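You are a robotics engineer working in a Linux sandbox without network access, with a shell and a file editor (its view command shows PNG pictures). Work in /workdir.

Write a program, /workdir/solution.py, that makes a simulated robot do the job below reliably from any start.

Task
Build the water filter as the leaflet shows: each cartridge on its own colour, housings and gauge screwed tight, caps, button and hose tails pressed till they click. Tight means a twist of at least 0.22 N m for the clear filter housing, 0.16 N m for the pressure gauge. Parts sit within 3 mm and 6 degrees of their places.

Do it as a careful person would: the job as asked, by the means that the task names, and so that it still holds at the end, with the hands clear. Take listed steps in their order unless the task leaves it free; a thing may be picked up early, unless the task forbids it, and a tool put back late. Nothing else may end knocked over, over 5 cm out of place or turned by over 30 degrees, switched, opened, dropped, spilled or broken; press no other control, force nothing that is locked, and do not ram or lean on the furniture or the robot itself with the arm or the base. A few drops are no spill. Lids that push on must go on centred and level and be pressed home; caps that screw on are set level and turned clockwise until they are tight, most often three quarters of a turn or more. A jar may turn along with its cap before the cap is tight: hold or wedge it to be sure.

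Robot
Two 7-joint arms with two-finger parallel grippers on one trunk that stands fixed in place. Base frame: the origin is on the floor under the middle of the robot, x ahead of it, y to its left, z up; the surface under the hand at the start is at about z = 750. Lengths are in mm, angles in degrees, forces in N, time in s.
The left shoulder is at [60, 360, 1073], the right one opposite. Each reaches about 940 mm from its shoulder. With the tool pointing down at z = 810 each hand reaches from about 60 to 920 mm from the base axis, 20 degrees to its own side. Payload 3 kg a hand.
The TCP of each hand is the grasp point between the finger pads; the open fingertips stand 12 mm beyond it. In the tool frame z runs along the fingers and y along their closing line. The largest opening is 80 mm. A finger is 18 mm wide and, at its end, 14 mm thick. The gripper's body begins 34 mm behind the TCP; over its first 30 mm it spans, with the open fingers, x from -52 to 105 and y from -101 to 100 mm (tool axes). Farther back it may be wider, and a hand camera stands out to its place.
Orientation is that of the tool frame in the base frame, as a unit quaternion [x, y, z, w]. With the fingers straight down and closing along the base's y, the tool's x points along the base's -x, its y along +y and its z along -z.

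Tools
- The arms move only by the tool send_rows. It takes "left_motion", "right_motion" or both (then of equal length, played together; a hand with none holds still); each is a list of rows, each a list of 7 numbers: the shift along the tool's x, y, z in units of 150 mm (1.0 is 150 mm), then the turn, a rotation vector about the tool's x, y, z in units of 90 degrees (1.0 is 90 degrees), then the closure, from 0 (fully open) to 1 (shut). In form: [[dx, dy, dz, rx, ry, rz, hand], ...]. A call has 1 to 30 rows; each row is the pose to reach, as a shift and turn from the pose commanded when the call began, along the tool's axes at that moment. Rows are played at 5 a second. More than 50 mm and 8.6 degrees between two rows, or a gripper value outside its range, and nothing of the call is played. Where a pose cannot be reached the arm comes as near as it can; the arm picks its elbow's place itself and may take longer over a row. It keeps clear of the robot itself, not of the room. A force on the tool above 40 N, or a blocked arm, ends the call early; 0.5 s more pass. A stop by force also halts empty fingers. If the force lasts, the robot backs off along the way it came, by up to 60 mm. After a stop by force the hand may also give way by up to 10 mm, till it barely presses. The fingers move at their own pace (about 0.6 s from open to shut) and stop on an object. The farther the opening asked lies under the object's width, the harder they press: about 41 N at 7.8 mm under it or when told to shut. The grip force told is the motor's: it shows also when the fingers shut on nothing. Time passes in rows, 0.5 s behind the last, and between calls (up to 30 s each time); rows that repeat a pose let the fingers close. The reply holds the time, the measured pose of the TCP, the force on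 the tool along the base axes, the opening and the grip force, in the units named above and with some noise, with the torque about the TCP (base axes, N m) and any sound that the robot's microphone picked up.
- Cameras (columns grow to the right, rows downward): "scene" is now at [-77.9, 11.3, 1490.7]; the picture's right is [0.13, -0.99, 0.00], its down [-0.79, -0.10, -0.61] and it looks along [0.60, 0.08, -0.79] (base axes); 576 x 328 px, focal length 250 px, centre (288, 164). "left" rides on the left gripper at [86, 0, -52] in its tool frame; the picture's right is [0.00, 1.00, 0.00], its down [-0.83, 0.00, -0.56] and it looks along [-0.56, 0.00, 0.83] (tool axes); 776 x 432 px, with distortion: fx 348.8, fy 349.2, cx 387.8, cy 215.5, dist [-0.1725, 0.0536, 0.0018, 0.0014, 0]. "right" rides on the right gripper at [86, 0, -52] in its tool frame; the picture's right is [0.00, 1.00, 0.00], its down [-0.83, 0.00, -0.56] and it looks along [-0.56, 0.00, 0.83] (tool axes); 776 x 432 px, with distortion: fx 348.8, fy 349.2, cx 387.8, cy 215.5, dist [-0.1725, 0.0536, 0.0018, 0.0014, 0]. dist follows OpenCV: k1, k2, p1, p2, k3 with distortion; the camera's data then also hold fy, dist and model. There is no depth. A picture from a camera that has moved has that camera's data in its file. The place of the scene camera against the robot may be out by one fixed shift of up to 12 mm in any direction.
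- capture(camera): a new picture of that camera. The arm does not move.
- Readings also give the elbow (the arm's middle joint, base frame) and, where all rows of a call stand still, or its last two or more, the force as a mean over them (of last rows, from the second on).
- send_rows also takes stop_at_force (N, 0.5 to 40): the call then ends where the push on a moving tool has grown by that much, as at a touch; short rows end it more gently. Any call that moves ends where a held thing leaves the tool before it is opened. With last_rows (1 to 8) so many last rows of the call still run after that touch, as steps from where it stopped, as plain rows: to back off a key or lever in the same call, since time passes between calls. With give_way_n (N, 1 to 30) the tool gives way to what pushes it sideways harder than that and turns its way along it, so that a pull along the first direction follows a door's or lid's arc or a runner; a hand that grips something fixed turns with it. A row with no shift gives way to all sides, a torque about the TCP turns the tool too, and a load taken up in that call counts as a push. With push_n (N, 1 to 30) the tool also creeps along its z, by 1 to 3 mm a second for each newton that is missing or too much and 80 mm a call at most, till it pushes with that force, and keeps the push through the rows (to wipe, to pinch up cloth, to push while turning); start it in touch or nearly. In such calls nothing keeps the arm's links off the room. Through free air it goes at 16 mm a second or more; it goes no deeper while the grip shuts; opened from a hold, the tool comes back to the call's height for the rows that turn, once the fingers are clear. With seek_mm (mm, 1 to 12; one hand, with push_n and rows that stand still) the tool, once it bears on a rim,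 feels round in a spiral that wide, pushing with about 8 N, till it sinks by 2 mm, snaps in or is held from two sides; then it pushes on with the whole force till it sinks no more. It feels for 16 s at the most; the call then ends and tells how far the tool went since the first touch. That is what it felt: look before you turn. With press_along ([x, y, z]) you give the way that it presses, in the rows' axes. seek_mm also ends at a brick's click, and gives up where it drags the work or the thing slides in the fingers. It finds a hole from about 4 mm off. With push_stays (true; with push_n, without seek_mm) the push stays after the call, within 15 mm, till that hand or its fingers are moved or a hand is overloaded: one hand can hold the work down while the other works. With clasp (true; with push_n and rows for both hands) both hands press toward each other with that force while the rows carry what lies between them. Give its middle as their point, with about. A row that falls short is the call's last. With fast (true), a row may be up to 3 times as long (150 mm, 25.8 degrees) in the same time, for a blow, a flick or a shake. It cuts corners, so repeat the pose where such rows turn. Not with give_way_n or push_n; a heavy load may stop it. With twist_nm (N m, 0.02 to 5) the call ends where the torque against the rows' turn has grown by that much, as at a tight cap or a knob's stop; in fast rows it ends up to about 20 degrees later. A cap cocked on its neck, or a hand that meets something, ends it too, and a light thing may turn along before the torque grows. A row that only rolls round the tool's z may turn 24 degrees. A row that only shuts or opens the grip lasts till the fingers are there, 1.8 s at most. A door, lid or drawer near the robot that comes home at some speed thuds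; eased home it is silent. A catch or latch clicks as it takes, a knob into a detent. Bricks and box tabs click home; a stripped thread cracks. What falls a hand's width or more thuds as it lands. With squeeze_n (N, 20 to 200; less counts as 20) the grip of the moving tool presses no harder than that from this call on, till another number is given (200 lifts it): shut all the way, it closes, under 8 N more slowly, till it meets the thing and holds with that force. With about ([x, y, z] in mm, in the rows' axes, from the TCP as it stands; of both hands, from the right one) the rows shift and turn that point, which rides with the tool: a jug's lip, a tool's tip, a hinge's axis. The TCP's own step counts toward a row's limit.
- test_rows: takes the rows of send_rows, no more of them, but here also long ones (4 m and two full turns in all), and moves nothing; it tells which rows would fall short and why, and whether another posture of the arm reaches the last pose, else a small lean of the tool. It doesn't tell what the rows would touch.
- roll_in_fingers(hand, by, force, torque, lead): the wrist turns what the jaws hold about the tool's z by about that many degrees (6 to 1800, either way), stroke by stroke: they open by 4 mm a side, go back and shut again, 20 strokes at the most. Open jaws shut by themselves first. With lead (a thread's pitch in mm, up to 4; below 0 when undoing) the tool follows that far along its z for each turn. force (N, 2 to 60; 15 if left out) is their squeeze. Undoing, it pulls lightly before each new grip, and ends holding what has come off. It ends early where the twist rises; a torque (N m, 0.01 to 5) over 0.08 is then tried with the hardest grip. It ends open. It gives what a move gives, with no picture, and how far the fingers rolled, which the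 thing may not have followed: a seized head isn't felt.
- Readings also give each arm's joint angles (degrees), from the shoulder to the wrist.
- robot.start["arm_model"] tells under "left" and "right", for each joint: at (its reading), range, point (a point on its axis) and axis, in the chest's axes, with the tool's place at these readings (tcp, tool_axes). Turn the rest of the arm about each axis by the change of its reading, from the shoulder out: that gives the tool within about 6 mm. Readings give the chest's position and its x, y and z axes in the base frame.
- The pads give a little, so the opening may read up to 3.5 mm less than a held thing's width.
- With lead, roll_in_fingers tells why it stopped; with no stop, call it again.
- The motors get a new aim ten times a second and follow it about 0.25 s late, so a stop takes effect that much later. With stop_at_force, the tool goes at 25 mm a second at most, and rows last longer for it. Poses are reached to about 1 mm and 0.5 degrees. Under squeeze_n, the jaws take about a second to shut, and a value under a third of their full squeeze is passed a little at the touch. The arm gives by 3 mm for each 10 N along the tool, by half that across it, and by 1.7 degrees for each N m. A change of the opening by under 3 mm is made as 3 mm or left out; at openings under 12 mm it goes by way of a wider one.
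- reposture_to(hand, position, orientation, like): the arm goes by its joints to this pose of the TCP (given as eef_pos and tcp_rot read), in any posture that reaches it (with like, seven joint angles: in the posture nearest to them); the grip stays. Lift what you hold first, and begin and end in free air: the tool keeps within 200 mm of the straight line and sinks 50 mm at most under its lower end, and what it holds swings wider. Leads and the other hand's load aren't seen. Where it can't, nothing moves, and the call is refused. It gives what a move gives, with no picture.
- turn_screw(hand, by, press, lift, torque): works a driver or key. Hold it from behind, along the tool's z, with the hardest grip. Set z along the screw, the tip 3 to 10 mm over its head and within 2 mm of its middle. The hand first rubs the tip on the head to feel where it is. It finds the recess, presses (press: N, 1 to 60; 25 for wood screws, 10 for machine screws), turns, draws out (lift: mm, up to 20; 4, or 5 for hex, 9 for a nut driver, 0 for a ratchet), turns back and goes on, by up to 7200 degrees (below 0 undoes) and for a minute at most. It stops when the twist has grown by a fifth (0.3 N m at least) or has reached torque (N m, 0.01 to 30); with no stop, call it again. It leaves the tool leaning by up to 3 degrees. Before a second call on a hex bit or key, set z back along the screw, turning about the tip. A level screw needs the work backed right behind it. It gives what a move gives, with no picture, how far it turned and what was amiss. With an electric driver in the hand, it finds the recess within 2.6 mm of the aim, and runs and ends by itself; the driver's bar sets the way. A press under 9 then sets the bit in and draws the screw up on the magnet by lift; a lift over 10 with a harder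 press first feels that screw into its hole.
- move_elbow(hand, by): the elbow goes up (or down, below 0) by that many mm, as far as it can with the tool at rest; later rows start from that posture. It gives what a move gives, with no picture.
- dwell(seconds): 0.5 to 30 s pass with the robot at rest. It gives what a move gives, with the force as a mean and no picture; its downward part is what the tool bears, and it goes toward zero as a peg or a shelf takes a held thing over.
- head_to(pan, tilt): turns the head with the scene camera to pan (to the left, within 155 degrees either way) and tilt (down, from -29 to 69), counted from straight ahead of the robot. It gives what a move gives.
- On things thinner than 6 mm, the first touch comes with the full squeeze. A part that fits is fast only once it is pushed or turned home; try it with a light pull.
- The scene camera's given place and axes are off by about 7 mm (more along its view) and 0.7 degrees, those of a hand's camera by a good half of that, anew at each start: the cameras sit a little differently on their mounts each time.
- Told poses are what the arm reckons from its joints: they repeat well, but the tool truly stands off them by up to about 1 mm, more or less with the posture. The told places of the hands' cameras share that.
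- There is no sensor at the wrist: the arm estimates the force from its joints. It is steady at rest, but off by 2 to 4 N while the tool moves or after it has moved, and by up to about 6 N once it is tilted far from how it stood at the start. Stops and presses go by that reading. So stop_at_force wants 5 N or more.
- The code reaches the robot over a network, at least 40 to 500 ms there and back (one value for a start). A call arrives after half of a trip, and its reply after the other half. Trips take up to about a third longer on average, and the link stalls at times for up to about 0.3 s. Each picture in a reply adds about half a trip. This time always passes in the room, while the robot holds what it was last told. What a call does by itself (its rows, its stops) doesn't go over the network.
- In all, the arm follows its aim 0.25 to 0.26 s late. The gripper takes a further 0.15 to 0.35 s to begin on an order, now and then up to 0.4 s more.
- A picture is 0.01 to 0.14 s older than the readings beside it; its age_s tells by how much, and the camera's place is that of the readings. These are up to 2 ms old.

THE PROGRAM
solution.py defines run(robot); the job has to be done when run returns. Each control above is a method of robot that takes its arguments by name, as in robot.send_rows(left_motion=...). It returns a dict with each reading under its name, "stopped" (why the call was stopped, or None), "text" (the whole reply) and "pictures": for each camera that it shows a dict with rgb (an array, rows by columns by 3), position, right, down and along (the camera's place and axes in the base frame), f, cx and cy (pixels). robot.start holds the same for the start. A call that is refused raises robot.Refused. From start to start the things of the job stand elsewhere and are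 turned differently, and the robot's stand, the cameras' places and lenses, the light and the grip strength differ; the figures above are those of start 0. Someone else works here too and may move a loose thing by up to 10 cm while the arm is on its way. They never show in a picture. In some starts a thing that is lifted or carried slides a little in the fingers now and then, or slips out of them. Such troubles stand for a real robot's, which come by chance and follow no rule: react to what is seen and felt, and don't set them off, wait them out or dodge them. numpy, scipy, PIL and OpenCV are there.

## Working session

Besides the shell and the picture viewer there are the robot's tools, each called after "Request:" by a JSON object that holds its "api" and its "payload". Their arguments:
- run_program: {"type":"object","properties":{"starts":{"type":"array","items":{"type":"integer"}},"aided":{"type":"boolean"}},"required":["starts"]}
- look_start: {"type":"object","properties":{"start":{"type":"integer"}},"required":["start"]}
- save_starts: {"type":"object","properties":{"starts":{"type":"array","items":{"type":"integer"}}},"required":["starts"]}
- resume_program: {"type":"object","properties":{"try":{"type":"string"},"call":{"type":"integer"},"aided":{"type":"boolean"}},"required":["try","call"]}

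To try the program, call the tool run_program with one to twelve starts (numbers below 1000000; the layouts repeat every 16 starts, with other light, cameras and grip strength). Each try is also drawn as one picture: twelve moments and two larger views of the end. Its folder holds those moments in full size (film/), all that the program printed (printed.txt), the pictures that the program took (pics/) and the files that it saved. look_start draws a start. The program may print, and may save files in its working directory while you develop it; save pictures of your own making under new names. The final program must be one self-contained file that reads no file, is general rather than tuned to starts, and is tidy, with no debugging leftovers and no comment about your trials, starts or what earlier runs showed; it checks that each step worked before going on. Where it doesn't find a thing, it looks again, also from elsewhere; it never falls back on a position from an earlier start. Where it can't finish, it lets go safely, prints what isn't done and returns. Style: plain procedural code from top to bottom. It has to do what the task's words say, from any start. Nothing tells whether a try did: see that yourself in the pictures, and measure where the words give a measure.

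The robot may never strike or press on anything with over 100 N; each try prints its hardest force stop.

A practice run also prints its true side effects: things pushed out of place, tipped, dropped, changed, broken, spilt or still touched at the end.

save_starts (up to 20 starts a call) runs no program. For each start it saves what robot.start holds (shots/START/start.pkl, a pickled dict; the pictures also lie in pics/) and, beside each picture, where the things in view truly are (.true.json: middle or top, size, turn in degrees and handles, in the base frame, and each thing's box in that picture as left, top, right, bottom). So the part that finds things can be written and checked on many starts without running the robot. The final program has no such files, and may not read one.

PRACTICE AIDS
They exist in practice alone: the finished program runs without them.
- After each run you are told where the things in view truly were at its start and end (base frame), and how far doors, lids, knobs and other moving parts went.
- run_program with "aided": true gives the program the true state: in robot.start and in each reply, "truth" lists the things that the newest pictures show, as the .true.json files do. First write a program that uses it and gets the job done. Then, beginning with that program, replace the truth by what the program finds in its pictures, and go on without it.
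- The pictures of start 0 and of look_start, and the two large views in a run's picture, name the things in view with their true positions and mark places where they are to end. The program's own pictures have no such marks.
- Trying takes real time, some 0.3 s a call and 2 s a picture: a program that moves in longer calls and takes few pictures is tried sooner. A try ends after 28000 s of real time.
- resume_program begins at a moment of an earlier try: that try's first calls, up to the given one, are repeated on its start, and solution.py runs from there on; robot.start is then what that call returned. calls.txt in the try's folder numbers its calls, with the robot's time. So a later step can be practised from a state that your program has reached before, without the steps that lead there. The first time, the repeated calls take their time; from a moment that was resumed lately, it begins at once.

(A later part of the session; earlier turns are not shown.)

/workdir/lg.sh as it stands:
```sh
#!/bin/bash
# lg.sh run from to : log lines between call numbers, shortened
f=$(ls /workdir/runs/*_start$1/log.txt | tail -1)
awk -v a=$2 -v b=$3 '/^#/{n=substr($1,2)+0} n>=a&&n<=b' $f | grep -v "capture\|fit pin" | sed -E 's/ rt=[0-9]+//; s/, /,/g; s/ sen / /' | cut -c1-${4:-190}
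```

Request:
{"api": "run_program", "payload": {"starts": [246,255,262,263,264,266,268,271,272,274,276,285], "aided": true}}

```text
start 246: the program ran to its end; ended at 1360 s after 636 calls; force stops 0; side effects: none; picture: runs/029_start246/film.png
truly, at the start (base frame, mm): blue filter base middle [680.0, 60.0, 790.0], turned -90.0 degrees; red sealing ring middle [548.0, -250.0, 772.0], turned -90.0 degrees; white sediment cartridge middle [565.0, 217.0, 810.0], turned 163.0 degrees; red sealing ring middle [640.0, -250.0, 772.0], turned -90.0 degrees; black carbon cartridge middle [803.0, 290.0, 803.0], turned -12.0 degrees; red sealing ring middle [732.0, -250.0, 772.0], turned -90.0 degrees; orange resin cartridge middle [558.0, 305.0, 810.0], turned -145.0 degrees; brass hose tail middle [605.0, -140.0, 766.0], turned -17.0 degrees; brass hose tail middle [512.0, 204.0, 766.0], turned -18.0 degrees; yellow air vent button middle [485.0, -118.0, 762.0], turned 35.0 degrees; pressure gauge middle [532.0, 52.0, 772.0], turned 72.0 degrees; green end cap middle [552.0, -8.0, 764.0], turned -151.0 degrees; green end cap middle [572.0, -85.0, 764.0], turned 38.0 degrees; green end cap middle [716.0, -118.0, 764.0], turned -79.0 degrees; clear filter housing middle [641.0, 265.0, 833.0], turned -173.0 degrees; clear filter housing middle [536.0, 134.0, 785.0], turned -55.0 degrees
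truly, at the end (base frame, mm): blue filter base middle [681.0, 61.0, 790.0], turned -90.0 degrees; red sealing ring middle [701.0, 146.0, 790.0], turned -107.0 degrees; white sediment cartridge middle [703.0, 146.0, 856.0], turned 164.0 degrees; red sealing ring middle [702.0, 60.0, 790.0], turned -89.0 degrees; black carbon cartridge middle [703.0, 61.0, 856.0], turned -12.0 degrees; red sealing ring middle [702.0, -24.0, 790.0], turned -146.0 degrees; orange resin cartridge middle [703.0, -24.0, 856.0], turned -145.0 degrees; brass hose tail middle [639.0, -47.0, 806.0], turned 105.0 degrees; yellow air vent button middle [638.0, 18.0, 796.0], turned 27.0 degrees; pressure gauge middle [638.0, 103.0, 802.0], turned 72.0 degrees; green end cap middle [703.0, 61.0, 909.0], turned 37.0 degrees; green end cap middle [703.0, -24.0, 909.0], turned -79.0 degrees; clear filter housing middle [702.0, 146.0, 868.0], turned 179.0 degrees; clear filter housing middle [702.0, 61.0, 868.0], turned -80.0 degrees; clear filter housing middle [703.0, -24.0, 868.0], turned -20.0 degrees
truly, parts that move: clothes peg jaw turns from 0 (shut) to 18 (open) degrees: -0 at the start, -0 to -0 on the way, -0 at the end
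Trying again because the ring has slipped.
The water filter is built.

start 255: the program ran to its end; ended at 1600 s after 636 calls; force stops 0; side effects: none; picture: runs/029_start255/film.png
truly, at the start (base frame, mm): blue filter base middle [528.0, -99.0, 790.0], turned -1.0 degrees; red sealing ring middle [392.0, -388.0, 772.0], turned -90.0 degrees; white sediment cartridge middle [349.0, 15.0, 810.0], turned 104.0 degrees; red sealing ring middle [484.0, -388.0, 772.0], turned -90.0 degrees; black carbon cartridge middle [553.0, 160.0, 810.0], turned 22.0 degrees; red sealing ring middle [576.0, -389.0, 772.0], turned -90.0 degrees; orange resin cartridge middle [527.0, 255.0, 810.0], turned -168.0 degrees; brass hose tail middle [425.0, 214.0, 766.0], turned -18.0 degrees; brass hose tail middle [409.0, 88.0, 766.0], turned -65.0 degrees; yellow air vent button middle [526.0, -269.0, 766.0], turned 68.0 degrees; pressure gauge middle [345.0, 191.0, 772.0], turned -115.0 degrees; green end cap middle [373.0, -222.0, 764.0], turned -168.0 degrees; green end cap middle [484.0, -244.0, 764.0], turned -171.0 degrees; green end cap middle [654.0, -385.0, 757.0], turned 56.0 degrees; clear filter housing middle [356.0, 266.0, 784.0], turned -60.0 degrees; clear filter housing middle [453.0, 275.0, 833.0], turned -179.0 degrees
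truly, at the end (base frame, mm): blue filter base middle [530.0, -100.0, 791.0], turned -1.0 degrees; red sealing ring middle [615.0, -80.0, 789.0], turned -95.0 degrees; white sediment cartridge middle [446.0, -76.0, 857.0], turned 104.0 degrees; red sealing ring middle [530.0, -78.0, 790.0], turned -81.0 degrees; black carbon cartridge middle [531.0, -78.0, 856.0], turned 22.0 degrees; red sealing ring middle [444.0, -77.0, 790.0], turned -89.0 degrees; orange resin cartridge middle [616.0, -79.0, 855.0], turned -168.0 degrees; brass hose tail middle [638.0, -144.0, 806.0], turned 119.0 degrees; brass hose tail middle [422.0, -141.0, 807.0], turned 93.0 degrees; yellow air vent button middle [572.0, -143.0, 797.0], turned 71.0 degrees; pressure gauge middle [487.0, -142.0, 803.0], turned -40.0 degrees; green end cap middle [616.0, -78.0, 908.0], turned 179.0 degrees; green end cap middle [532.0, -77.0, 908.0], turned -172.0 degrees; clear filter housing middle [531.0, -77.0, 868.0], turned -111.0 degrees; clear filter housing middle [446.0, -76.0, 869.0], turned 173.0 degrees; clear filter housing middle [616.0, -78.0, 867.0], turned 96.0 degrees
Trying again because the fingers did not get the ring.
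Trying again because the fingers did not get the cap.
The water filter is built.

start 262: the program ran to its end; ended at 1383 s after 633 calls; force stops 0; side effects: none; picture: runs/029_start262/film.png
truly, at the start (base frame, mm): blue filter base middle [680.0, 60.0, 790.0], turned -90.0 degrees; red sealing ring middle [548.0, -250.0, 772.0], turned -90.0 degrees; white sediment cartridge middle [565.0, 217.0, 810.0], turned 163.0 degrees; red sealing ring middle [640.0, -250.0, 772.0], turned -90.0 degrees; black carbon cartridge middle [803.0, 290.0, 803.0], turned -12.0 degrees; red sealing ring middle [732.0, -250.0, 772.0], turned -90.0 degrees; orange resin cartridge middle [558.0, 305.0, 810.0], turned -145.0 degrees; brass hose tail middle [605.0, -141.0, 766.0], turned -17.0 degrees; brass hose tail middle [512.0, 203.0, 766.0], turned -18.0 degrees; yellow air vent button middle [485.0, -118.0, 762.0], turned 35.0 degrees; pressure gauge middle [532.0, 52.0, 772.0], turned 72.0 degrees; green end cap middle [552.0, -8.0, 764.0], turned -151.0 degrees; green end cap middle [572.0, -85.0, 764.0], turned 38.0 degrees; green end cap middle [716.0, -118.0, 764.0], turned -79.0 degrees; clear filter housing middle [641.0, 265.0, 833.0], turned -173.0 degrees; clear filter housing middle [536.0, 133.0, 785.0], turned -55.0 degrees
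truly, at the end (base frame, mm): blue filter base middle [679.0, 61.0, 790.0], turned -89.0 degrees; red sealing ring middle [700.0, 147.0, 790.0], turned -109.0 degrees; white sediment cartridge middle [700.0, 146.0, 856.0], turned 165.0 degrees; red sealing ring middle [700.0, 62.0, 790.0], turned -72.0 degrees; black carbon cartridge middle [700.0, 62.0, 856.0], turned -11.0 degrees; red sealing ring middle [700.0, -24.0, 790.0], turned -89.0 degrees; orange resin cartridge middle [702.0, -23.0, 856.0], turned -146.0 degrees; brass hose tail middle [635.0, 168.0, 806.0], turned 92.0 degrees; brass hose tail middle [638.0, -48.0, 806.0], turned 91.0 degrees; yellow air vent button middle [637.0, 18.0, 796.0], turned 46.0 degrees; pressure gauge middle [636.0, 103.0, 802.0], turned 73.0 degrees; green end cap middle [702.0, -23.0, 909.0], turned -148.0 degrees; green end cap middle [700.0, 146.0, 909.0], turned 38.0 degrees; green end cap middle [700.0, 62.0, 909.0], turned -79.0 degrees; clear filter housing middle [699.0, 146.0, 868.0], turned 177.0 degrees; clear filter housing middle [700.0, 61.0, 868.0], turned -80.0 degrees
Trying again because the fingers did not get the cap.
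The water filter is built.

start 263: the program ran to its end; ended at 1488 s after 664 calls; force stops 0; side effects: none; picture: runs/029_start263/film.png
truly, at the start (base frame, mm): blue filter base middle [530.0, 10.0, 790.0], turned -90.0 degrees; red sealing ring middle [398.0, -300.0, 772.0], turned -90.0 degrees; white sediment cartridge middle [541.0, 197.0, 810.0], turned 154.0 degrees; red sealing ring middle [490.0, -300.0, 772.0], turned -90.0 degrees; black carbon cartridge middle [613.0, 224.0, 810.0], turned -163.0 degrees; red sealing ring middle [582.0, -300.0, 772.0], turned -90.0 degrees; orange resin cartridge middle [503.0, 294.0, 810.0], turned -145.0 degrees; brass hose tail middle [360.0, 256.0, 766.0], turned -177.0 degrees; brass hose tail middle [418.0, 215.0, 766.0], turned -45.0 degrees; yellow air vent button middle [326.0, 83.0, 760.0], turned -84.0 degrees; pressure gauge middle [415.0, -9.0, 772.0], turned 50.0 degrees; green end cap middle [372.0, -96.0, 764.0], turned -49.0 degrees; green end cap middle [508.0, -154.0, 764.0], turned 71.0 degrees; green end cap middle [663.0, -236.0, 757.0], turned 101.0 degrees; clear filter housing middle [396.0, 393.0, 783.0], turned 36.0 degrees; clear filter housing middle [411.0, 79.0, 785.0], turned -152.0 degrees
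truly, at the end (base frame, mm): blue filter base middle [532.0, 10.0, 790.0], turned -89.0 degrees; red sealing ring middle [553.0, -74.0, 790.0], turned -86.0 degrees; white sediment cartridge middle [551.0, 96.0, 856.0], turned 156.0 degrees; red sealing ring middle [552.0, 10.0, 790.0], turned -86.0 degrees; black carbon cartridge middle [553.0, 10.0, 856.0], turned -161.0 degrees; orange resin cartridge middle [554.0, -75.0, 856.0], turned -144.0 degrees; brass hose tail middle [487.0, 117.0, 806.0], turned -104.0 degrees; brass hose tail middle [490.0, -99.0, 806.0], turned 66.0 degrees; yellow air vent button middle [489.0, -33.0, 796.0], turned 81.0 degrees; pressure gauge middle [488.0, 52.0, 802.0], turned 155.0 degrees; green end cap middle [554.0, -75.0, 909.0], turned 71.0 degrees; clear filter housing middle [553.0, 10.0, 868.0], turned 108.0 degrees; clear filter housing middle [551.0, 95.0, 868.0], turned -151.0 degrees; clear filter housing middle [554.0, -75.0, 868.0], turned 104.0 degrees; clothes peg jaw middle [550.0, -679.0, 860.0], turned to -0.0 degrees (shut 0.0, open 18.0); clothes peg middle [561.0, -679.0, 860.0], turned -89.0 degrees
truly, parts that move: clothes peg jaw turns from 0 (shut) to 18 (open) degrees: -0 at the start, -0 to -0 on the way, -0 at the end
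The water filter is built.

start 264: the program ran to its end; ended at 1597 s after 671 calls; force stops 3, the hardest at 40 N; side effects: none; picture: runs/029_start264/film.png
truly, at the start (base frame, mm): blue filter base middle [525.0, 36.0, 790.0], turned -104.0 degrees; red sealing ring middle [398.0, -250.0, 772.0], turned -90.0 degrees; white sediment cartridge middle [370.0, 106.0, 810.0], turned -156.0 degrees; red sealing ring middle [490.0, -250.0, 772.0], turned -90.0 degrees; black carbon cartridge middle [560.0, 219.0, 810.0], turned 169.0 degrees; red sealing ring middle [582.0, -250.0, 772.0], turned -90.0 degrees; orange resin cartridge middle [401.0, 355.0, 810.0], turned 54.0 degrees; brass hose tail middle [335.0, 344.0, 761.0], turned -164.0 degrees; brass hose tail middle [353.0, 42.0, 766.0], turned -52.0 degrees; yellow air vent button middle [393.0, -64.0, 766.0], turned -138.0 degrees; pressure gauge middle [499.0, 254.0, 772.0], turned 143.0 degrees; green end cap middle [330.0, -27.0, 757.0], turned 73.0 degrees; green end cap middle [340.0, -152.0, 763.0], turned 33.0 degrees; green end cap middle [664.0, -227.0, 757.0], turned -105.0 degrees; clear filter housing middle [331.0, 195.0, 782.0], turned -126.0 degrees; clear filter housing middle [499.0, 344.0, 785.0], turned -32.0 degrees
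truly, at the end (base frame, mm): blue filter base middle [517.0, 43.0, 790.0], turned -110.0 degrees; red sealing ring middle [508.0, -44.0, 790.0], turned -80.0 degrees; white sediment cartridge middle [566.0, 116.0, 856.0], turned -161.0 degrees; black carbon cartridge middle [537.0, 36.0, 856.0], turned 162.0 degrees; red sealing ring middle [536.0, 36.0, 790.0], turned -99.0 degrees; orange resin cartridge middle [509.0, -44.0, 856.0], turned 48.0 degrees; brass hose tail middle [441.0, -45.0, 806.0], turned -144.0 degrees; brass hose tail middle [513.0, 159.0, 806.0], turned -81.0 degrees; yellow air vent button middle [463.0, 17.0, 796.0], turned -163.0 degrees; pressure gauge middle [491.0, 97.0, 802.0], turned 137.0 degrees; green end cap middle [566.0, 116.0, 909.0], turned 67.0 degrees; green end cap middle [509.0, -44.0, 909.0], turned 20.0 degrees; green end cap middle [537.0, 36.0, 909.0], turned -110.0 degrees; clear filter housing middle [509.0, -44.0, 868.0], turned -93.0 degrees; clear filter housing middle [565.0, 116.0, 868.0], turned 130.0 degrees; clear filter housing middle [537.0, 36.0, 868.0], turned 99.0 degrees
Trying again because the ring has slipped.
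Trying again because the right hand was stopped on its way.
The water filter is built.

start 266: the program ran to its end; ended at 1410 s after 628 calls; force stops 1, the hardest at 40 N; side effects: none; picture: runs/029_start266/film.png
truly, at the start (base frame, mm): blue filter base middle [656.0, 37.0, 790.0], turned -92.0 degrees; red sealing ring middle [498.0, -250.0, 772.0], turned -90.0 degrees; white sediment cartridge middle [528.0, 486.0, 766.0], turned 0.0 degrees; red sealing ring middle [590.0, -250.0, 772.0], turned -90.0 degrees; black carbon cartridge middle [730.0, 309.0, 810.0], turned 72.0 degrees; red sealing ring middle [682.0, -250.0, 772.0], turned -90.0 degrees; orange resin cartridge middle [457.0, -14.0, 810.0], turned 32.0 degrees; brass hose tail middle [504.0, 147.0, 766.0], turned -58.0 degrees; brass hose tail middle [432.0, -214.0, 762.0], turned 179.0 degrees; yellow air vent button middle [553.0, 255.0, 766.0], turned 176.0 degrees; pressure gauge middle [467.0, -111.0, 772.0], turned 123.0 degrees; green end cap middle [515.0, 195.0, 764.0], turned -22.0 degrees; green end cap middle [559.0, -142.0, 764.0], turned 92.0 degrees; green end cap middle [746.0, -160.0, 761.0], turned 61.0 degrees; clear filter housing middle [477.0, 356.0, 785.0], turned 6.0 degrees; clear filter housing middle [616.0, 339.0, 785.0], turned 16.0 degrees
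truly, at the end (base frame, mm): blue filter base middle [658.0, 35.0, 790.0], turned -92.0 degrees; red sealing ring middle [676.0, -50.0, 790.0], turned -95.0 degrees; white sediment cartridge middle [682.0, 119.0, 856.0], turned -89.0 degrees; red sealing ring middle [681.0, 119.0, 790.0], turned -32.0 degrees; black carbon cartridge middle [678.0, 34.0, 856.0], turned 72.0 degrees; red sealing ring middle [679.0, 33.0, 790.0], turned -89.0 degrees; orange resin cartridge middle [676.0, -51.0, 856.0], turned 32.0 degrees; brass hose tail middle [611.0, -71.0, 806.0], turned -85.0 degrees; yellow air vent button middle [613.0, -6.0, 796.0], turned 175.0 degrees; pressure gauge middle [616.0, 79.0, 802.0], turned 18.0 degrees; green end cap middle [678.0, 34.0, 909.0], turned 92.0 degrees; green end cap middle [676.0, -51.0, 909.0], turned 57.0 degrees; clear filter housing middle [682.0, 119.0, 868.0], turned -54.0 degrees; clear filter housing middle [676.0, -51.0, 868.0], turned 82.0 degrees; clear filter housing middle [679.0, 34.0, 868.0], turned 107.0 degrees; clothes peg middle [661.0, -629.0, 860.0], turned -89.0 degrees
truly, parts that move: clothes peg jaw turns from 0 (shut) to 18 (open) degrees: -0 at the start, -0 to -0 on the way, -0 at the end
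The water filter is built.

start 268: the program ran to its end; ended at 1547 s after 683 calls; force stops 1, the hardest at 40 N; side effects: none; picture: runs/029_start268/film.png
truly, at the start (base frame, mm): blue filter base middle [537.0, 19.0, 790.0], turned -89.0 degrees; red sealing ring middle [410.0, -293.0, 772.0], turned -89.0 degrees; white sediment cartridge middle [511.0, 257.0, 810.0], turned -178.0 degrees; red sealing ring middle [502.0, -292.0, 772.0], turned -89.0 degrees; black carbon cartridge middle [632.0, 189.0, 810.0], turned -79.0 degrees; red sealing ring middle [594.0, -290.0, 772.0], turned -89.0 degrees; orange resin cartridge middle [499.0, 206.0, 810.0], turned 1.0 degrees; brass hose tail middle [457.0, 205.0, 766.0], turned -68.0 degrees; brass hose tail middle [417.0, 154.0, 766.0], turned -47.0 degrees; yellow air vent button middle [325.0, 321.0, 760.0], turned -83.0 degrees; pressure gauge middle [332.0, -220.0, 764.0], turned -3.0 degrees; green end cap middle [367.0, -145.0, 764.0], turned -115.0 degrees; green end cap middle [405.0, -192.0, 764.0], turned 146.0 degrees; green end cap middle [605.0, -178.0, 764.0], turned -165.0 degrees; clear filter housing middle [414.0, 356.0, 784.0], turned -98.0 degrees; clear filter housing middle [367.0, 41.0, 784.0], turned -146.0 degrees
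truly, at the end (base frame, mm): blue filter base middle [536.0, 16.0, 790.0], turned -90.0 degrees; red sealing ring middle [557.0, -68.0, 790.0], turned -74.0 degrees; white sediment cartridge middle [557.0, 102.0, 856.0], turned -178.0 degrees; red sealing ring middle [557.0, 16.0, 790.0], turned -86.0 degrees; black carbon cartridge middle [557.0, 16.0, 856.0], turned -78.0 degrees; red sealing ring middle [556.0, 101.0, 790.0], turned -92.0 degrees; orange resin cartridge middle [558.0, -68.0, 856.0], turned 1.0 degrees; brass hose tail middle [494.0, -92.0, 806.0], turned -117.0 degrees; brass hose tail middle [492.0, 124.0, 806.0], turned -122.0 degrees; yellow air vent button middle [494.0, -27.0, 796.0], turned 154.0 degrees; pressure gauge middle [493.0, 58.0, 802.0], turned -4.0 degrees; green end cap middle [558.0, -68.0, 909.0], turned -114.0 degrees; clear filter housing middle [558.0, -69.0, 868.0], turned 130.0 degrees; clear filter housing middle [557.0, 16.0, 868.0], turned -95.0 degrees; clear filter housing middle [557.0, 101.0, 868.0], turned 64.0 degrees; clothes peg jaw middle [550.0, -679.0, 860.0], turned to -0.0 degrees (shut 0.0, open 18.0)
truly, parts that move: clothes peg jaw turns from 0 (shut) to 18 (open) degrees: -0 at the start, -0 to -0 on the way, -0 at the end
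Trying again because the right hand does not get to [292. 319. 821.].
Trying again because the right hand does not get to [304. 319. 827.].
Trying again because the right hand does not get to [279. 301. 811.].
The water filter is built.

start 271: the program ran to its end; ended at 1511 s after 614 calls; force stops 2, the hardest at 40 N; side effects: none; picture: runs/029_start271/film.png
truly, at the start (base frame, mm): blue filter base middle [528.0, -99.0, 790.0], turned -1.0 degrees; red sealing ring middle [392.0, -388.0, 772.0], turned -90.0 degrees; white sediment cartridge middle [349.0, 14.0, 810.0], turned 104.0 degrees; red sealing ring middle [484.0, -389.0, 772.0], turned -90.0 degrees; black carbon cartridge middle [553.0, 160.0, 810.0], turned 22.0 degrees; red sealing ring middle [576.0, -389.0, 772.0], turned -90.0 degrees; orange resin cartridge middle [527.0, 255.0, 810.0], turned -168.0 degrees; brass hose tail middle [425.0, 214.0, 766.0], turned -18.0 degrees; brass hose tail middle [409.0, 88.0, 766.0], turned -65.0 degrees; yellow air vent button middle [526.0, -269.0, 766.0], turned 68.0 degrees; pressure gauge middle [345.0, 191.0, 772.0], turned -115.0 degrees; green end cap middle [373.0, -222.0, 764.0], turned -168.0 degrees; green end cap middle [484.0, -245.0, 764.0], turned -171.0 degrees; green end cap middle [653.0, -385.0, 757.0], turned 56.0 degrees; clear filter housing middle [356.0, 266.0, 784.0], turned -60.0 degrees; clear filter housing middle [453.0, 275.0, 833.0], turned -179.0 degrees
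truly, at the end (base frame, mm): blue filter base middle [528.0, -100.0, 790.0], turned -3.0 degrees; red sealing ring middle [614.0, -83.0, 790.0], turned -92.0 degrees; white sediment cartridge middle [444.0, -74.0, 856.0], turned 103.0 degrees; red sealing ring middle [529.0, -80.0, 790.0], turned -92.0 degrees; black carbon cartridge middle [529.0, -79.0, 856.0], turned 21.0 degrees; red sealing ring middle [443.0, -74.0, 790.0], turned -95.0 degrees; orange resin cartridge middle [614.0, -83.0, 856.0], turned -168.0 degrees; brass hose tail middle [634.0, -148.0, 806.0], turned 115.0 degrees; brass hose tail middle [418.0, -137.0, 806.0], turned 90.0 degrees; yellow air vent button middle [568.0, -145.0, 796.0], turned 71.0 degrees; pressure gauge middle [483.0, -140.0, 802.0], turned -27.0 degrees; green end cap middle [614.0, -83.0, 909.0], turned -169.0 degrees; green end cap middle [529.0, -79.0, 909.0], turned -172.0 degrees; clear filter housing middle [529.0, -79.0, 868.0], turned -118.0 degrees; clear filter housing middle [444.0, -74.0, 868.0], turned 171.0 degrees; clear filter housing middle [614.0, -83.0, 868.0], turned 97.0 degrees
Trying again because the button is not where it was.
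The water filter is built.

start 272: the program ran to its end; ended at 1396 s after 681 calls; force stops 1, the hardest at 40 N; side effects: none; picture: runs/029_start272/film.png
truly, at the start (base frame, mm): blue filter base middle [564.0, 43.0, 790.0], turned 95.0 degrees; red sealing ring middle [398.0, -250.0, 772.0], turned -90.0 degrees; white sediment cartridge middle [423.0, 427.0, 810.0], turned 132.0 degrees; red sealing ring middle [490.0, -250.0, 772.0], turned -90.0 degrees; black carbon cartridge middle [601.0, 307.0, 810.0], turned -173.0 degrees; red sealing ring middle [582.0, -250.0, 772.0], turned -90.0 degrees; orange resin cartridge middle [418.0, 19.0, 810.0], turned 58.0 degrees; brass hose tail middle [434.0, -84.0, 766.0], turned -46.0 degrees; brass hose tail middle [333.0, -34.0, 761.0], turned -178.0 degrees; yellow air vent button middle [386.0, 319.0, 766.0], turned 132.0 degrees; pressure gauge middle [337.0, -332.0, 766.0], turned 172.0 degrees; green end cap middle [493.0, -142.0, 764.0], turned -58.0 degrees; green end cap middle [367.0, -102.0, 764.0], turned 37.0 degrees; green end cap middle [663.0, -138.0, 757.0], turned 153.0 degrees; clear filter housing middle [354.0, 384.0, 784.0], turned -15.0 degrees; clear filter housing middle [374.0, 119.0, 784.0], turned -124.0 degrees
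truly, at the end (base frame, mm): blue filter base middle [565.0, 42.0, 790.0], turned 95.0 degrees; red sealing ring middle [536.0, 125.0, 790.0], turned -60.0 degrees; white sediment cartridge middle [552.0, -45.0, 856.0], turned 132.0 degrees; red sealing ring middle [543.0, 40.0, 790.0], turned -85.0 degrees; black carbon cartridge middle [545.0, 40.0, 856.0], turned -173.0 degrees; red sealing ring middle [551.0, -44.0, 790.0], turned -90.0 degrees; orange resin cartridge middle [537.0, 125.0, 856.0], turned 58.0 degrees; brass hose tail middle [598.0, 154.0, 806.0], turned -120.0 degrees; brass hose tail middle [617.0, -61.0, 806.0], turned -119.0 degrees; yellow air vent button middle [604.0, 88.0, 796.0], turned 131.0 degrees; pressure gauge middle [612.0, 4.0, 802.0], turned 133.0 degrees; green end cap middle [552.0, -45.0, 909.0], turned -59.0 degrees; green end cap middle [545.0, 40.0, 909.0], turned 35.0 degrees; green end cap middle [537.0, 125.0, 909.0], turned 152.0 degrees; clear filter housing middle [536.0, 125.0, 868.0], turned -80.0 degrees; clear filter housing middle [544.0, 40.0, 868.0], turned -52.0 degrees
The water filter is built.

start 274: the program ran to its end; ended at 1557 s after 618 calls; force stops 0; side effects: none; picture: runs/029_start274/film.png
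truly, at the start (base frame, mm): blue filter base middle [525.0, 12.0, 790.0], turned -91.0 degrees; red sealing ring middle [390.0, -296.0, 772.0], turned -91.0 degrees; white sediment cartridge middle [539.0, 351.0, 810.0], turned -83.0 degrees; red sealing ring middle [482.0, -297.0, 772.0], turned -91.0 degrees; black carbon cartridge middle [653.0, 174.0, 803.0], turned 50.0 degrees; red sealing ring middle [574.0, -298.0, 772.0], turned -91.0 degrees; orange resin cartridge middle [540.0, 202.0, 810.0], turned 25.0 degrees; brass hose tail middle [358.0, 280.0, 766.0], turned 53.0 degrees; brass hose tail middle [417.0, -134.0, 766.0], turned 47.0 degrees; pressure gauge middle [414.0, -57.0, 772.0], turned -146.0 degrees; green end cap middle [336.0, -21.0, 763.0], turned 94.0 degrees; green end cap middle [443.0, -177.0, 764.0], turned 54.0 degrees; green end cap middle [660.0, -205.0, 757.0], turned -16.0 degrees; clear filter housing middle [362.0, 72.0, 784.0], turned 55.0 degrees; clear filter housing middle [455.0, 357.0, 784.0], turned -17.0 degrees; clear filter housing middle [580.0, 422.0, 782.0], turned 143.0 degrees
truly, at the end (base frame, mm): blue filter base middle [527.0, 11.0, 790.0], turned -92.0 degrees; red sealing ring middle [546.0, -74.0, 790.0], turned -91.0 degrees; white sediment cartridge middle [551.0, 95.0, 856.0], turned -82.0 degrees; red sealing ring middle [548.0, 11.0, 790.0], turned -90.0 degrees; black carbon cartridge middle [548.0, 10.0, 856.0], turned 49.0 degrees; red sealing ring middle [550.0, 96.0, 790.0], turned -44.0 degrees; orange resin cartridge middle [546.0, -75.0, 856.0], turned 25.0 degrees; brass hose tail middle [481.0, -96.0, 806.0], turned -120.0 degrees; yellow air vent button middle [483.0, -30.0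, 796.0], turned 168.0 degrees; pressure gauge middle [486.0, 55.0, 802.0], turned -148.0 degrees; green end cap middle [546.0, -75.0, 909.0], turned -71.0 degrees; clear filter housing middle [551.0, 95.0, 868.0], turned -73.0 degrees; clear filter housing middle [548.0, 10.0, 868.0], turned 108.0 degrees; clear filter housing middle [546.0, -75.0, 868.0], turned 108.0 degrees; clothes peg jaw middle [550.0, -679.0, 860.0], turned to -0.0 degrees (shut 0.0, open 18.0); clothes peg middle [561.0, -679.0, 860.0], turned -89.0 degrees
truly, parts that move: clothes peg jaw turns from 0 (shut) to 18 (open) degrees: -0 at the start, -0 to -0 on the way, -0 at the end
The water filter is built.

start 276: the program ran to its end; ended at 1728 s after 682 calls; force stops 1, the hardest at 40 N; side effects: none; picture: runs/029_start276/film.png
truly, at the start (base frame, mm): blue filter base middle [530.0, 110.0, 790.0], turned -90.0 degrees; red sealing ring middle [398.0, -200.0, 772.0], turned -90.0 degrees; white sediment cartridge middle [497.0, 547.0, 766.0], turned -5.0 degrees; red sealing ring middle [490.0, -200.0, 772.0], turned -90.0 degrees; black carbon cartridge middle [703.0, 411.0, 767.0], turned -84.0 degrees; red sealing ring middle [582.0, -200.0, 772.0], turned -90.0 degrees; orange resin cartridge middle [407.0, 9.0, 810.0], turned -169.0 degrees; brass hose tail middle [405.0, 115.0, 766.0], turned 29.0 degrees; brass hose tail middle [461.0, -54.0, 766.0], turned -86.0 degrees; yellow air vent button middle [335.0, 376.0, 758.0], turned 143.0 degrees; pressure gauge middle [351.0, 78.0, 772.0], turned -135.0 degrees; green end cap middle [413.0, -55.0, 764.0], turned -162.0 degrees; green end cap middle [332.0, -16.0, 757.0], turned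 157.0 degrees; green end cap middle [668.0, -181.0, 757.0], turned -5.0 degrees; clear filter housing middle [327.0, 614.0, 777.0], turned -79.0 degrees; clear filter housing middle [325.0, 219.0, 781.0], turned -127.0 degrees
truly, at the end (base frame, mm): blue filter base middle [532.0, 109.0, 790.0], turned -90.0 degrees; red sealing ring middle [552.0, 24.0, 790.0], turned -87.0 degrees; white sediment cartridge middle [554.0, 195.0, 856.0], turned 180.0 degrees; red sealing ring middle [554.0, 108.0, 790.0], turned -92.0 degrees; black carbon cartridge middle [554.0, 109.0, 856.0], turned -89.0 degrees; orange resin cartridge middle [553.0, 24.0, 856.0], turned -169.0 degrees; brass hose tail middle [490.0, 218.0, 806.0], turned -89.0 degrees; brass hose tail middle [489.0, 2.0, 806.0], turned -118.0 degrees; yellow air vent button middle [489.0, 67.0, 796.0], turned 143.0 degrees; pressure gauge middle [490.0, 152.0, 802.0], turned -135.0 degrees; clear filter housing middle [553.0, 24.0, 868.0], turned -163.0 degrees; clear filter housing middle [553.0, 109.0, 868.0], turned -80.0 degrees; clear filter housing middle [554.0, 194.0, 868.0], turned -161.0 degrees; clothes peg jaw middle [550.0, -579.0, 860.0], turned to -0.0 degrees (shut 0.0, open 18.0); clothes peg middle [561.0, -579.0, 860.0], turned -89.0 degrees; clothes peg middle [549.0, -668.0, 860.0], turned -85.0 degrees
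truly, parts that move: clothes peg jaw turns from 0 (shut) to 18 (open) degrees: -0 at the start, -0 to -0 on the way, -0 at the end
Trying again because the ring has slipped.
The water filter is built.

start 285: the program ran to its end; ended at 1549 s after 629 calls; force stops 1, the hardest at 40 N; side effects: none; picture: runs/029_start285/film.png
truly, at the start (base frame, mm): blue filter base middle [499.0, -47.0, 790.0], turned -73.0 degrees; red sealing ring middle [348.0, -350.0, 772.0], turned -90.0 degrees; white sediment cartridge middle [398.0, 217.0, 810.0], turned 180.0 degrees; red sealing ring middle [440.0, -350.0, 772.0], turned -90.0 degrees; black carbon cartridge middle [497.0, 395.0, 767.0], turned 179.0 degrees; red sealing ring middle [532.0, -350.0, 772.0], turned -90.0 degrees; orange resin cartridge middle [314.0, -109.0, 810.0], turned 37.0 degrees; brass hose tail middle [293.0, 214.0, 764.0], turned -174.0 degrees; brass hose tail middle [333.0, 22.0, 766.0], turned 57.0 degrees; yellow air vent button middle [358.0, -196.0, 766.0], turned -120.0 degrees; pressure gauge middle [412.0, -229.0, 772.0], turned -7.0 degrees; green end cap middle [487.0, -228.0, 764.0], turned 119.0 degrees; green end cap middle [280.0, -38.0, 757.0], turned -143.0 degrees; green end cap middle [610.0, -250.0, 757.0], turned 158.0 degrees; clear filter housing middle [310.0, 286.0, 784.0], turned 55.0 degrees; clear filter housing middle [347.0, 104.0, 784.0], turned 102.0 degrees
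truly, at the end (base frame, mm): blue filter base middle [501.0, -48.0, 790.0], turned -73.0 degrees; red sealing ring middle [546.0, -124.0, 790.0], turned -88.0 degrees; white sediment cartridge middle [497.0, 39.0, 856.0], turned -180.0 degrees; red sealing ring middle [521.0, -43.0, 790.0], turned -76.0 degrees; black carbon cartridge middle [521.0, -42.0, 856.0], turned 43.0 degrees; red sealing ring middle [496.0, 40.0, 790.0], turned -88.0 degrees; orange resin cartridge middle [546.0, -123.0, 856.0], turned 37.0 degrees; brass hose tail middle [491.0, -164.0, 806.0], turned -139.0 degrees; brass hose tail middle [429.0, 43.0, 806.0], turned -91.0 degrees; yellow air vent button middle [472.0, -101.0, 796.0], turned -121.0 degrees; pressure gauge middle [448.0, -20.0, 802.0], turned -8.0 degrees; green end cap middle [521.0, -42.0, 909.0], turned 119.0 degrees; green end cap middle [546.0, -123.0, 909.0], turned -144.0 degrees; green end cap middle [497.0, 39.0, 909.0], turned 158.0 degrees; clear filter housing middle [496.0, 39.0, 868.0], turned -117.0 degrees; clear filter housing middle [546.0, -124.0, 868.0], turned -94.0 degrees
Trying again because the housing has slipped.
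The water filter is built.
```

```bash
cd /workdir && cat rep.sh && ./rep.sh 029 2>&1 | cut -c1-260 | head -120
```

```text
#!/bin/bash
# rep.sh RUN : troubles etc. of a batch
for d in /workdir/runs/$1_start*; do k=${d##*start}; echo "== $k (L$((k%16))) $(grep -h ^END $d/log.txt) $(tail -1 $d/printed.txt | cut -c1-100)"
grep -h "^TROUBLE\|CRASH\|^PLAN.*finish" $d/log.txt | cut -c1-150; grep -h "^STOCK" $d/log.txt | grep -o "MISSING {.\+}" | sort | uniq -c
grep -h "^stroke" $d/log.txt | grep "snug True" | awk '{printf "%s %s %s; ", substr($2,1,1),$6,$13}'; echo "staged $(grep -c STAGE $d/log.txt)"; grep "40 N\|heard: thud\|crack\|out of reach" $d/log.txt | sed -E 's/ rt=[0-9]+//; s/, /,/g; s/F\[.*q7=-?[0-9]+//' | cut -c1-130; done
== 246 (L6) END 1359.6 cpu 183.76 The water filter is built.
TROUBLE #277 the ring has slipped
g 1462.08 0.51; h 1121.77 0.33; h 1141.77 0.59; h 1121.16 0.62; h 1120.77 0.64; staged 2
== 255 (L15) END 1599.7 cpu 180.73 The water filter is built.
TROUBLE #272 the fingers did not get the ring
TROUBLE #362 the fingers did not get the cap
g 1463.0 0.55; h 1120.65 0.5; h 1121.69 0.51; h 1120.25 0.69; staged 2
== 262 (L6) END 1383.0 cpu 191.43 The water filter is built.
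TROUBLE #344 the fingers did not get the cap
g 1461.41 0.48; h 1121.24 0.82; h 1120.84 0.5; h 1120.76 0.62; staged 2
== 263 (L7) END 1487.5 cpu 180.96 The water filter is built.
g 1469.93 0.45; h 1121.53 0.46; h 1120.48 0.57; h 1120.5 0.62; staged 5
== 264 (L8) END 1597.3 cpu 196.55 The water filter is built.
TROUBLE #249 the ring has slipped
TROUBLE #261 the right hand was stopped on its way
g 1462.19 0.54; h 1118.56 0.63; h 1120.94 0.35; h 1121.55 0.52; staged 4
#261 sen t=658.8  R2 [490.7 -225.1 784.8]  STOP row 2 (right hand): F passed its limit at 40 N; cp is now the measured one
#273 sen t=692.2 squee=20 R1 [503.1 -228.9 785.0]  STOP row 1 (right hand): F passed its limit at 40 N; cp is now the measured one
#306 sen t=755.8 squee=20 R1 [418.7 -237.7 785.0]  STOP row 1 (right hand): F passed its limit at 40 N; cp is now the measured one
== 266 (L10) END 1410.2 cpu 177.23 The water filter is built.
g 1462.58 0.53; h 1120.84 0.84; h 1120.23 0.66; h 1122.06 0.52; staged 1
#90 sen t=232.1 stop_=7 R16 [441.2 -210.3 770.0]  STOP row 15 (right hand): F passed its limit at 40 N; cp is now the measured one
== 268 (L12) END 1547.1 cpu 219.57 The water filter is built.
TROUBLE #42 the right hand does not get to [292. 319. 821.]
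TROUBLE #56 the right hand does not get to [304. 319. 827.]
TROUBLE #71 the right hand does not get to [279. 301. 811.]
g 1462.18 0.34; h 1121.58 0.62; h 1120.87 0.67; h 1121.37 0.64; staged 7
#37 sen t=110.5  R30 [294.1 248.7 947.5]   right hand out of reach,approached as far as the arm can: row 27 (row 27: the arm would
#42 sen t=122.6  R30 [299.7 282.4 946.4]   right hand out of reach,approached as far as the arm can: row 29 (row 29: the arm would
#43 sen t=123.6 stop_=7 R10 [298.0 282.6 952.1]   right hand out of reach,approached as far as the arm can: row 2 (row 2: the arm 
#51 sen t=158.4  R14 [302.4 320.9 904.8]   right hand out of reach,approached as far as the arm can: row 10 (row 10: the arm would
#56 sen t=169.5  R26 [309.9 295.4 945.5]   right hand out of reach,approached as far as the arm can: row 20 (row 20: the arm would
#66 sen t=212.6  R30 [288.2 327.3 952.9]   right hand out of reach,approached as far as the arm can: row 15 (row 15: the arm would
#71 sen t=225.2  R30 [305.4 220.3 951.9]   right hand out of reach,approached as far as the arm can: row 30 (row 30: the arm would
#72 sen t=228.3 stop_=7 R10 [286.3 216.2 974.8]   right hand out of reach,approached as far as the arm can: row 7 (row 7: the arm 
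#73 sen t=230.3  R11 [289.8 221.8 986.7]   right hand out of reach,approached as far as the arm can: row 3 (row 3: the arm would m
#340 sen t=828.7 squee=20 R1 [431.1 -281.8 784.8]  STOP row 1 (right hand): F passed its limit at 40 N; cp is now the measured one
== 271 (L15) END 1510.6 cpu 186.31 The water filter is built.
TROUBLE #40 the button is not where it was
g 1462.3 0.51; h 1121.07 0.64; h 1119.56 0.62; h 1120.27 0.5; staged 2
#266 sen t=694.3 squee=20 R1 [501.8 -405.5 785.0]  STOP row 1 (right hand): F passed its limit at 40 N; cp is now the measured one
#284 sen t=730.5 squee=20 R1 [415.9 -393.7 784.8]  STOP row 1 (right hand): F passed its limit at 40 N; cp is now the measured one
== 272 (L0) END 1395.9 cpu 184.37 The water filter is built.
g 1467.88 0.78; h 1120.15 0.65; h 1120.58 0.64; h 1121.64 0.64; staged 2
#324 sen t=663.4 squee=20 R1 [419.6 -237.5 784.5]  STOP row 1 (right hand): F passed its limit at 40 N; cp is now the measured one
== 274 (L2) END 1557.2 cpu 180.99 The water filter is built.
g 1462.86 0.3; h 1120.53 0.5; h 1122.29 0.6; h 1121.94 0.39; staged 1
#388 sen t=990.5  R30 [388.3 -105.4 1000.0]   right hand out of reach,approached as far as the arm can: row 3 (row 3: the arm woul
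#389 sen t=991.6  R2 [388.3 -105.4 1000.0]   right hand out of reach,approached as far as the arm can: row 1 (row 1: the arm would
#390 sen t=992.7  R2 [388.3 -105.4 1000.0]   right hand out of reach,approached as far as the arm can: row 1 (row 1: the arm would
#391 sen t=993.8  R5 [388.3 -105.4 1000.0]   right hand out of reach,approached as far as the arm can: row 1 (row 1: the arm would
== 276 (L4) END 1727.9 cpu 202.74 The water filter is built.
TROUBLE #282 the ring has slipped
g 1469.21 0.49; h 1120.44 0.65; h 1120.17 0.54; h 1120.97 0.62; staged 4
#279 sen t=727.0 squee=20 R1 [421.1 -188.2 784.8]  STOP row 1 (right hand): F passed its limit at 40 N; cp is now the measured one
== 285 (L13) END 1549.1 cpu 194.99 The water filter is built.
TROUBLE #471 the housing has slipped
g 1461.31 0.79; h 1136.22 0.62; h 1121.66 0.52; h 1120.9 0.73; staged 1
#254 sen t=649.9 stop_=7 R16 [462.1 -337.7 784.9]  STOP row 16 (right hand): F passed its limit at 40 N; cp is now the measured on
```

```bash
cd /workdir && python3 t61.py 029 2>&1 | cut -c1-220 | head -60
```

```text
246 L6 housing[536, 134, 785] by 3 in #137-154 during tail:ls,gauge:le | housing[535, 131, 785] by 5 in #162-224 during gauge:le
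262 L6 housing[536, 133, 785] by 9 in #166-228 during gauge:le
264 L8 tail[335, 344, 761] by 3 in #46-53 during button:re,white:re
266 L10 tail[432, -214, 762] by 3 in #47-54 during button:le,tail:ls
276 L4 black[703, 411, 767] by 11 in #341-344 during housing:ls
```

```bash
cd /workdir && ./lg.sh 264 243 285 210; echo; ./lg.sh 274 384 396 330
```

```text
  fit ring  0.68/31 moved [0.7,-0.4,0.4] 0.7d ERR[0.1 -0.1 -0.1] tilt 1/0
#244 t=612.0 stop_=7 R16 [582.8 -224.8 784.9] F[0.3 0.5 3.3] T0.21 o14.2 q3=23 q7=34 
#245 t=613.2  R2 [582.8 -224.9 784.9] F[-0.8 0.4 5.2] T0.28 o14.2 q3=24 q7=34 
#246 t=615.7 squee=20 R1 [582.4 -225.2 784.9] F[0.1 -1.1 4.6] T0.08 o5.4 q3=23 q7=34 
  fit ring right 0.67/18 moved [-0.6,-0.3,2.2] 0.2d ERR[-0.3 0.3 -0.4] tilt 0/2
#248 t=617.8 stop_=7 R5 [582.1 -224.4 802.8] F[0.3 0.2 -1.4] T0.19 o5.4 q3=25 q7=33 
#249 t=621.5  R20 [569.5 51.8 864.9] F[1.0 -0.7 -1.3] T0.2 o0.0 q3=29 q7=56 STOP row 14 (right hand): the held thing left the tool; cp is now the measured one
TROUBLE #249 the ring has slipped
#250 t=624.3 stop_=7 R10 [570.2 51.9 914.7] F[1.8 0.1 -2.7] T0.1 o0.0 q3=31 q7=54 
#251 t=627.3  R10 [534.1 41.8 1006.5] F[1.8 1.6 -0.5] T0.02 o80.0 q3=37 q7=32 
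#253 t=631.8  R16 [570.3 15.2 1006.0] F[1.2 3.0 -0.9] T0.06 o80.0 q3=44 q7=-34 
#255 t=636.4  R17 [605.3 43.0 1006.0] F[-1.6 0.9 -1.1] T0.05 o80.0 q3=55 q7=-99 
  fit base  0.66/359 moved [-0.2,-0.0,1.1] 0.1d ERR[-0.6 0.4 0.4] tilt 0/0
  fit ring  0.04/-42 moved [-0.1,0.2,0.2] 0.2d -42 -46 -53 -61 -61 -61 -47 -42 -45 -57 ERR[-8.4 123.4 0.1] tilt 0/0
STOCK base[524 36 790]t0s0.66; ring[397 -251 772]t0s0.76; ring[489 -250 772]t0s0.76; ring[572 -9 791]t1s0.84; cap[340 -152 762]t34s0.73; cap[663 -227 757]t0s0.80; cap[330 -27 757]t0s0.61; orange[401 355 810]t0s
PLAN #256 t=636.4 ring>white: right end ring [489.0,-250.0,772.0] tilt 0 cost 7 mount
#257 t=650.9  R30 [489.9 -225.5 944.9] F[1.4 3.0 -0.4] T0.11 o14.0 q3=47 q7=11 
#258 t=652.6  R5 [489.2 -224.3 843.8] F[0.1 0.1 0.7] T0.0 o14.0 q3=41 q7=32 
  fit ring  0.67/30 moved [0.6,-0.3,0.4] 0.5d ERR[0.1 -0.3 -0.1] tilt 1/0
#260 t=657.3 stop_=7 R16 [490.0 -225.3 784.9] F[0.3 1.4 2.3] T0.06 o14.0 q3=28 q7=43 STOP row 16 (right hand): F changed by as much as was asked; cp now lies on the row's line,as far along as the too
#261 t=658.8  R2 [490.7 -225.1 784.8] F[-0.2 1.2 0.6] T0.05 o14.0 q3=28 q7=43 STOP row 2 (right hand): F passed its limit at 40 N; cp is now the measured one
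TROUBLE #261 the right hand was stopped on its way
#262 t=661.8 stop_=7 R11 [490.7 -225.2 834.8] F[1.9 -0.2 -1.7] T0.02 o14.0 q3=38 q7=34 
#263 t=665.6  R14 [463.2 -223.8 1006.2] F[2.5 1.4 -1.2] T0.1 o80.0 q3=38 q7=43 
#265 t=670.0  R16 [457.9 -268.9 1006.3] F[1.0 1.2 -2.7] T0.11 o80.0 q3=34 q7=-19 
#267 t=674.7  R17 [499.6 -285.9 1006.0] F[-1.5 3.3 -2.9] T0.16 o80.0 q3=29 q7=-84 
  fit ring  0.83/151 moved [0.8,0.7,2.2] 2.1d ERR[-0.2 -0.1 1.7] tilt 2/0
  fit ring  0.86/145 moved [-0.8,0.2,2.1] 0.5d ERR[-0.5 -0.2 1.6] tilt 0/0
  fit cap  0.77/59 moved [-0.1,-0.6,1.1] 2.0d ERR[0.3 -0.0 1.1] tilt 32/31
  fit cap  0.83/61 moved [-0.4,0.1,-0.1] 1.9d ERR[-1.3 0.0 -0.1] tilt 2/0
  fit white  0.47/52 moved [-0.9,0.5,-0.2] 0.4d ERR[-0.2 0.5 -0.3] tilt 0/0
STOCK base[524 36 790]t0s0.66; ring[398 -250 772]t0s0.77; ring[490 -250 772]t0s0.80; ring[572 -9 791]t1s0.84; cap[340 -153 763]t32s0.77; cap[663 -227 757]t0s0.83; cap[330 -27 757]t0s0.61; orange[401 355 810]t0s
PLAN #268 t=674.7 ring>white: right end ring [490.0,-250.0,772.0] tilt 0 cost 7 mount
#269 t=685.4  R25 [501.8 -228.0 843.5] F[-1.3 0.8 0.3] T0.12 o13.8 q3=30 q7=58 
  fit ring  0.65/29 moved [0.1,-0.5,0.3] 0.8d ERR[-0.1 -0.7 -0.2] tilt 1/0
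#271 t=689.9 stop_=7 R16 [502.8 -229.0 785.0] F[-0.1 1.6 5.0] T0.15 o13.9 q3=21 q7=66 
#272 t=691.0  R2 [502.8 -229.0 784.9] F[-0.4 1.4 6.7] T0.15 o14.0 q3=21 q7=66 
#273 t=692.2 squee=20 R1 [503.1 -228.9 785.0] F[1.1 2.3 0.6] T0.1 o7.9 q3=21 q7=66 STOP row 1 (right hand): F passed its limit at 40 N; cp is now the measured one
#274 t=694.1 squee=20 R1 [503.1 -228.9 785.0] F[0.3 1.4 0.1] T0.09 o5.6 q3=21 q7=66 
  fit ring right 0.65/18 moved [0.1,-0.3,0.8] 0.2d ERR[-0.2 0.1 0.3] tilt 0/1
#276 t=696.3 stop_=7 R5 [502.3 -229.7 804.3] F[-0.5 1.3 -2.0] T0.01 o5.6 q3=24 q7=63 
#277 t=701.5  R21 [578.5 138.9 863.1] F[1.1 0.5 -0.4] T0.13 o5.6 q3=26 q7=86 
  fit base  0.50/46 moved [-0.1,-0.1,0.0] 0.1d ERR[-0.7 0.4 0.4] tilt 0/0
  fit ring right 0.74/22 moved [-0.1,-0.1,-0.0] 0.4d ERR[-0.8 -0.0 0.1] tilt 1/0
#279 t=705.1 stop_=7 R11 [579.0 138.5 825.1] F[1.1 0.0 -2.4] T0.06 o5.6 q3=26 q7=87 
  fit base  0.40/16 moved [0.2,-0.5,-0.0] 0.1d ERR[-0.4 -0.2 0.4] tilt 0/0
  fit ring right 0.73/22 moved [0.1,0.1,0.0] 0.4d ERR[-0.3 0.6 0.3] tilt 1/0
#281 t=707.5 stop_=7 R5 [577.0 134.3 817.9] F[1.4 0.9 -1.2] T0.13 o5.6 q3=26 q7=88 
  height ring 45.54 aside [0.0,-0.3,-0.0] clicked False
#282 t=709.2  R2 [577.5 135.1 818.2] F[2.8 3.1 -2.8] T0.15 o8.6 q3=26 q7=88 
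#283 t=711.1 stop_=7 R6 [579.0 137.5 843.3] F[0.8 1.6 -1.0] T0.11 o9.2 q3=26 q7=86 
#284 t=712.5  R3 [580.8 141.1 877.4] F[1.1 1.3 -2.2] T0.13 o9.2 q3=26 q7=86 
  fit base  0.49/51 moved [-0.3,0.4,0.1] 0.0d ERR[-0.7 0.2 0.5] tilt 0/0
  fit ring  0.67/20 moved [0.1,-0.2,1.5] 3.0d 20 19 12 8 15 17 11 10 5 6 ERR[-0.5 0.7 1.5] tilt 3/0
seated ring [0.1,-0.2,1.5] 3.04
PLAN #285 t=712.5 ring>black: right end ring [572.0,-9.0,791.0] tilt 1 cost 9 mount

#384 t=983.6 squee=200 L1 [420.8 0.3 990.7] F[0.6 0.1 1.1] T-0.07 o36.7 q3=55 q7=-63 
#385 t=985.1 squee=200 R1 [419.7 0.3 920.0] F[-3.2 3.5 0.7] T-0.1 o68.9 q3=60 q7=-80 
#386 t=987.5  R7 [388.4 -105.1 920.6] F[-2.2 2.5 -0.4] T-0.06 o68.9 q3=48 q7=-78 
  fit housing left 0.46/21 moved [0.8,-0.3,0.7] 0.3d ERR[1.0 -0.0 -0.8] tilt 0/0
#388 t=990.5  R30 [388.3 -105.4 1000.0] F[-3.4 2.5 -0.5] T-0.15 o68.9 q3=69 q7=-89  right hand out of reach,approached as far as the arm can: row 3 (row 3: the arm would meet the robot's body; short by 11.0 mm and 0.0 degrees)
#389 t=991.6  R2 [388.3 -105.4 1000.0] F[-3.4 2.4 -0.5] T-0.15 o68.9 q3=69 q7=-89  right hand out of reach,approached as far as the arm can: row 1 (row 1: the arm would meet the robot's body; short by 20.0 mm and 0.0 degrees)
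#390 t=992.7  R2 [388.3 -105.4 1000.0] F[-3.3 2.4 -0.4] T-0.13 o68.9 q3=69 q7=-89  right hand out of reach,approached as far as the arm can: row 1 (row 1: the arm would meet the robot's body; short by 20.0 mm and 0.0 degrees)
#391 t=993.8  R5 [388.3 -105.4 1000.0] F[-3.3 2.5 -0.5] T-0.14 o68.9 q3=69 q7=-89  right hand out of reach,approached as far as the arm can: row 1 (row 1: the arm would meet the robot's body; short by 24.0 mm and 0.0 degrees)
#392 rep t=1001.2  R0 [479.8 -300.4 1120.1] F[-0.5 -0.6 1.3] T-0.09 o68.9 q3=1 q7=8 
#393 t=1005.0  R14 [300.1 -579.7 1118.8] F[0.3 0.4 1.6] T0.1 o68.9 q3=-24 q7=-25 
#394 rep t=1007.1  R0 [300.1 -579.7 1120.0] F[-0.4 0.5 2.8] T0.22 o68.9 q3=-1 q7=-42 
#395 t=1011.1  L14 [548.7 94.3 1083.6] F[1.5 0.4 0.8] T-0.15 o36.7 q3=46 q7=-46 
  fit base  0.59/42 moved [1.5,0.3,-0.0] 0.1d ERR[1.2 -0.3 0.4] tilt 0/0
  fit housing left 0.48/23 moved [-0.2,-0.7,0.2] 0.3d 23 23 11 2 ERR[0.7 0.1 -0.4] tilt 1/1
```

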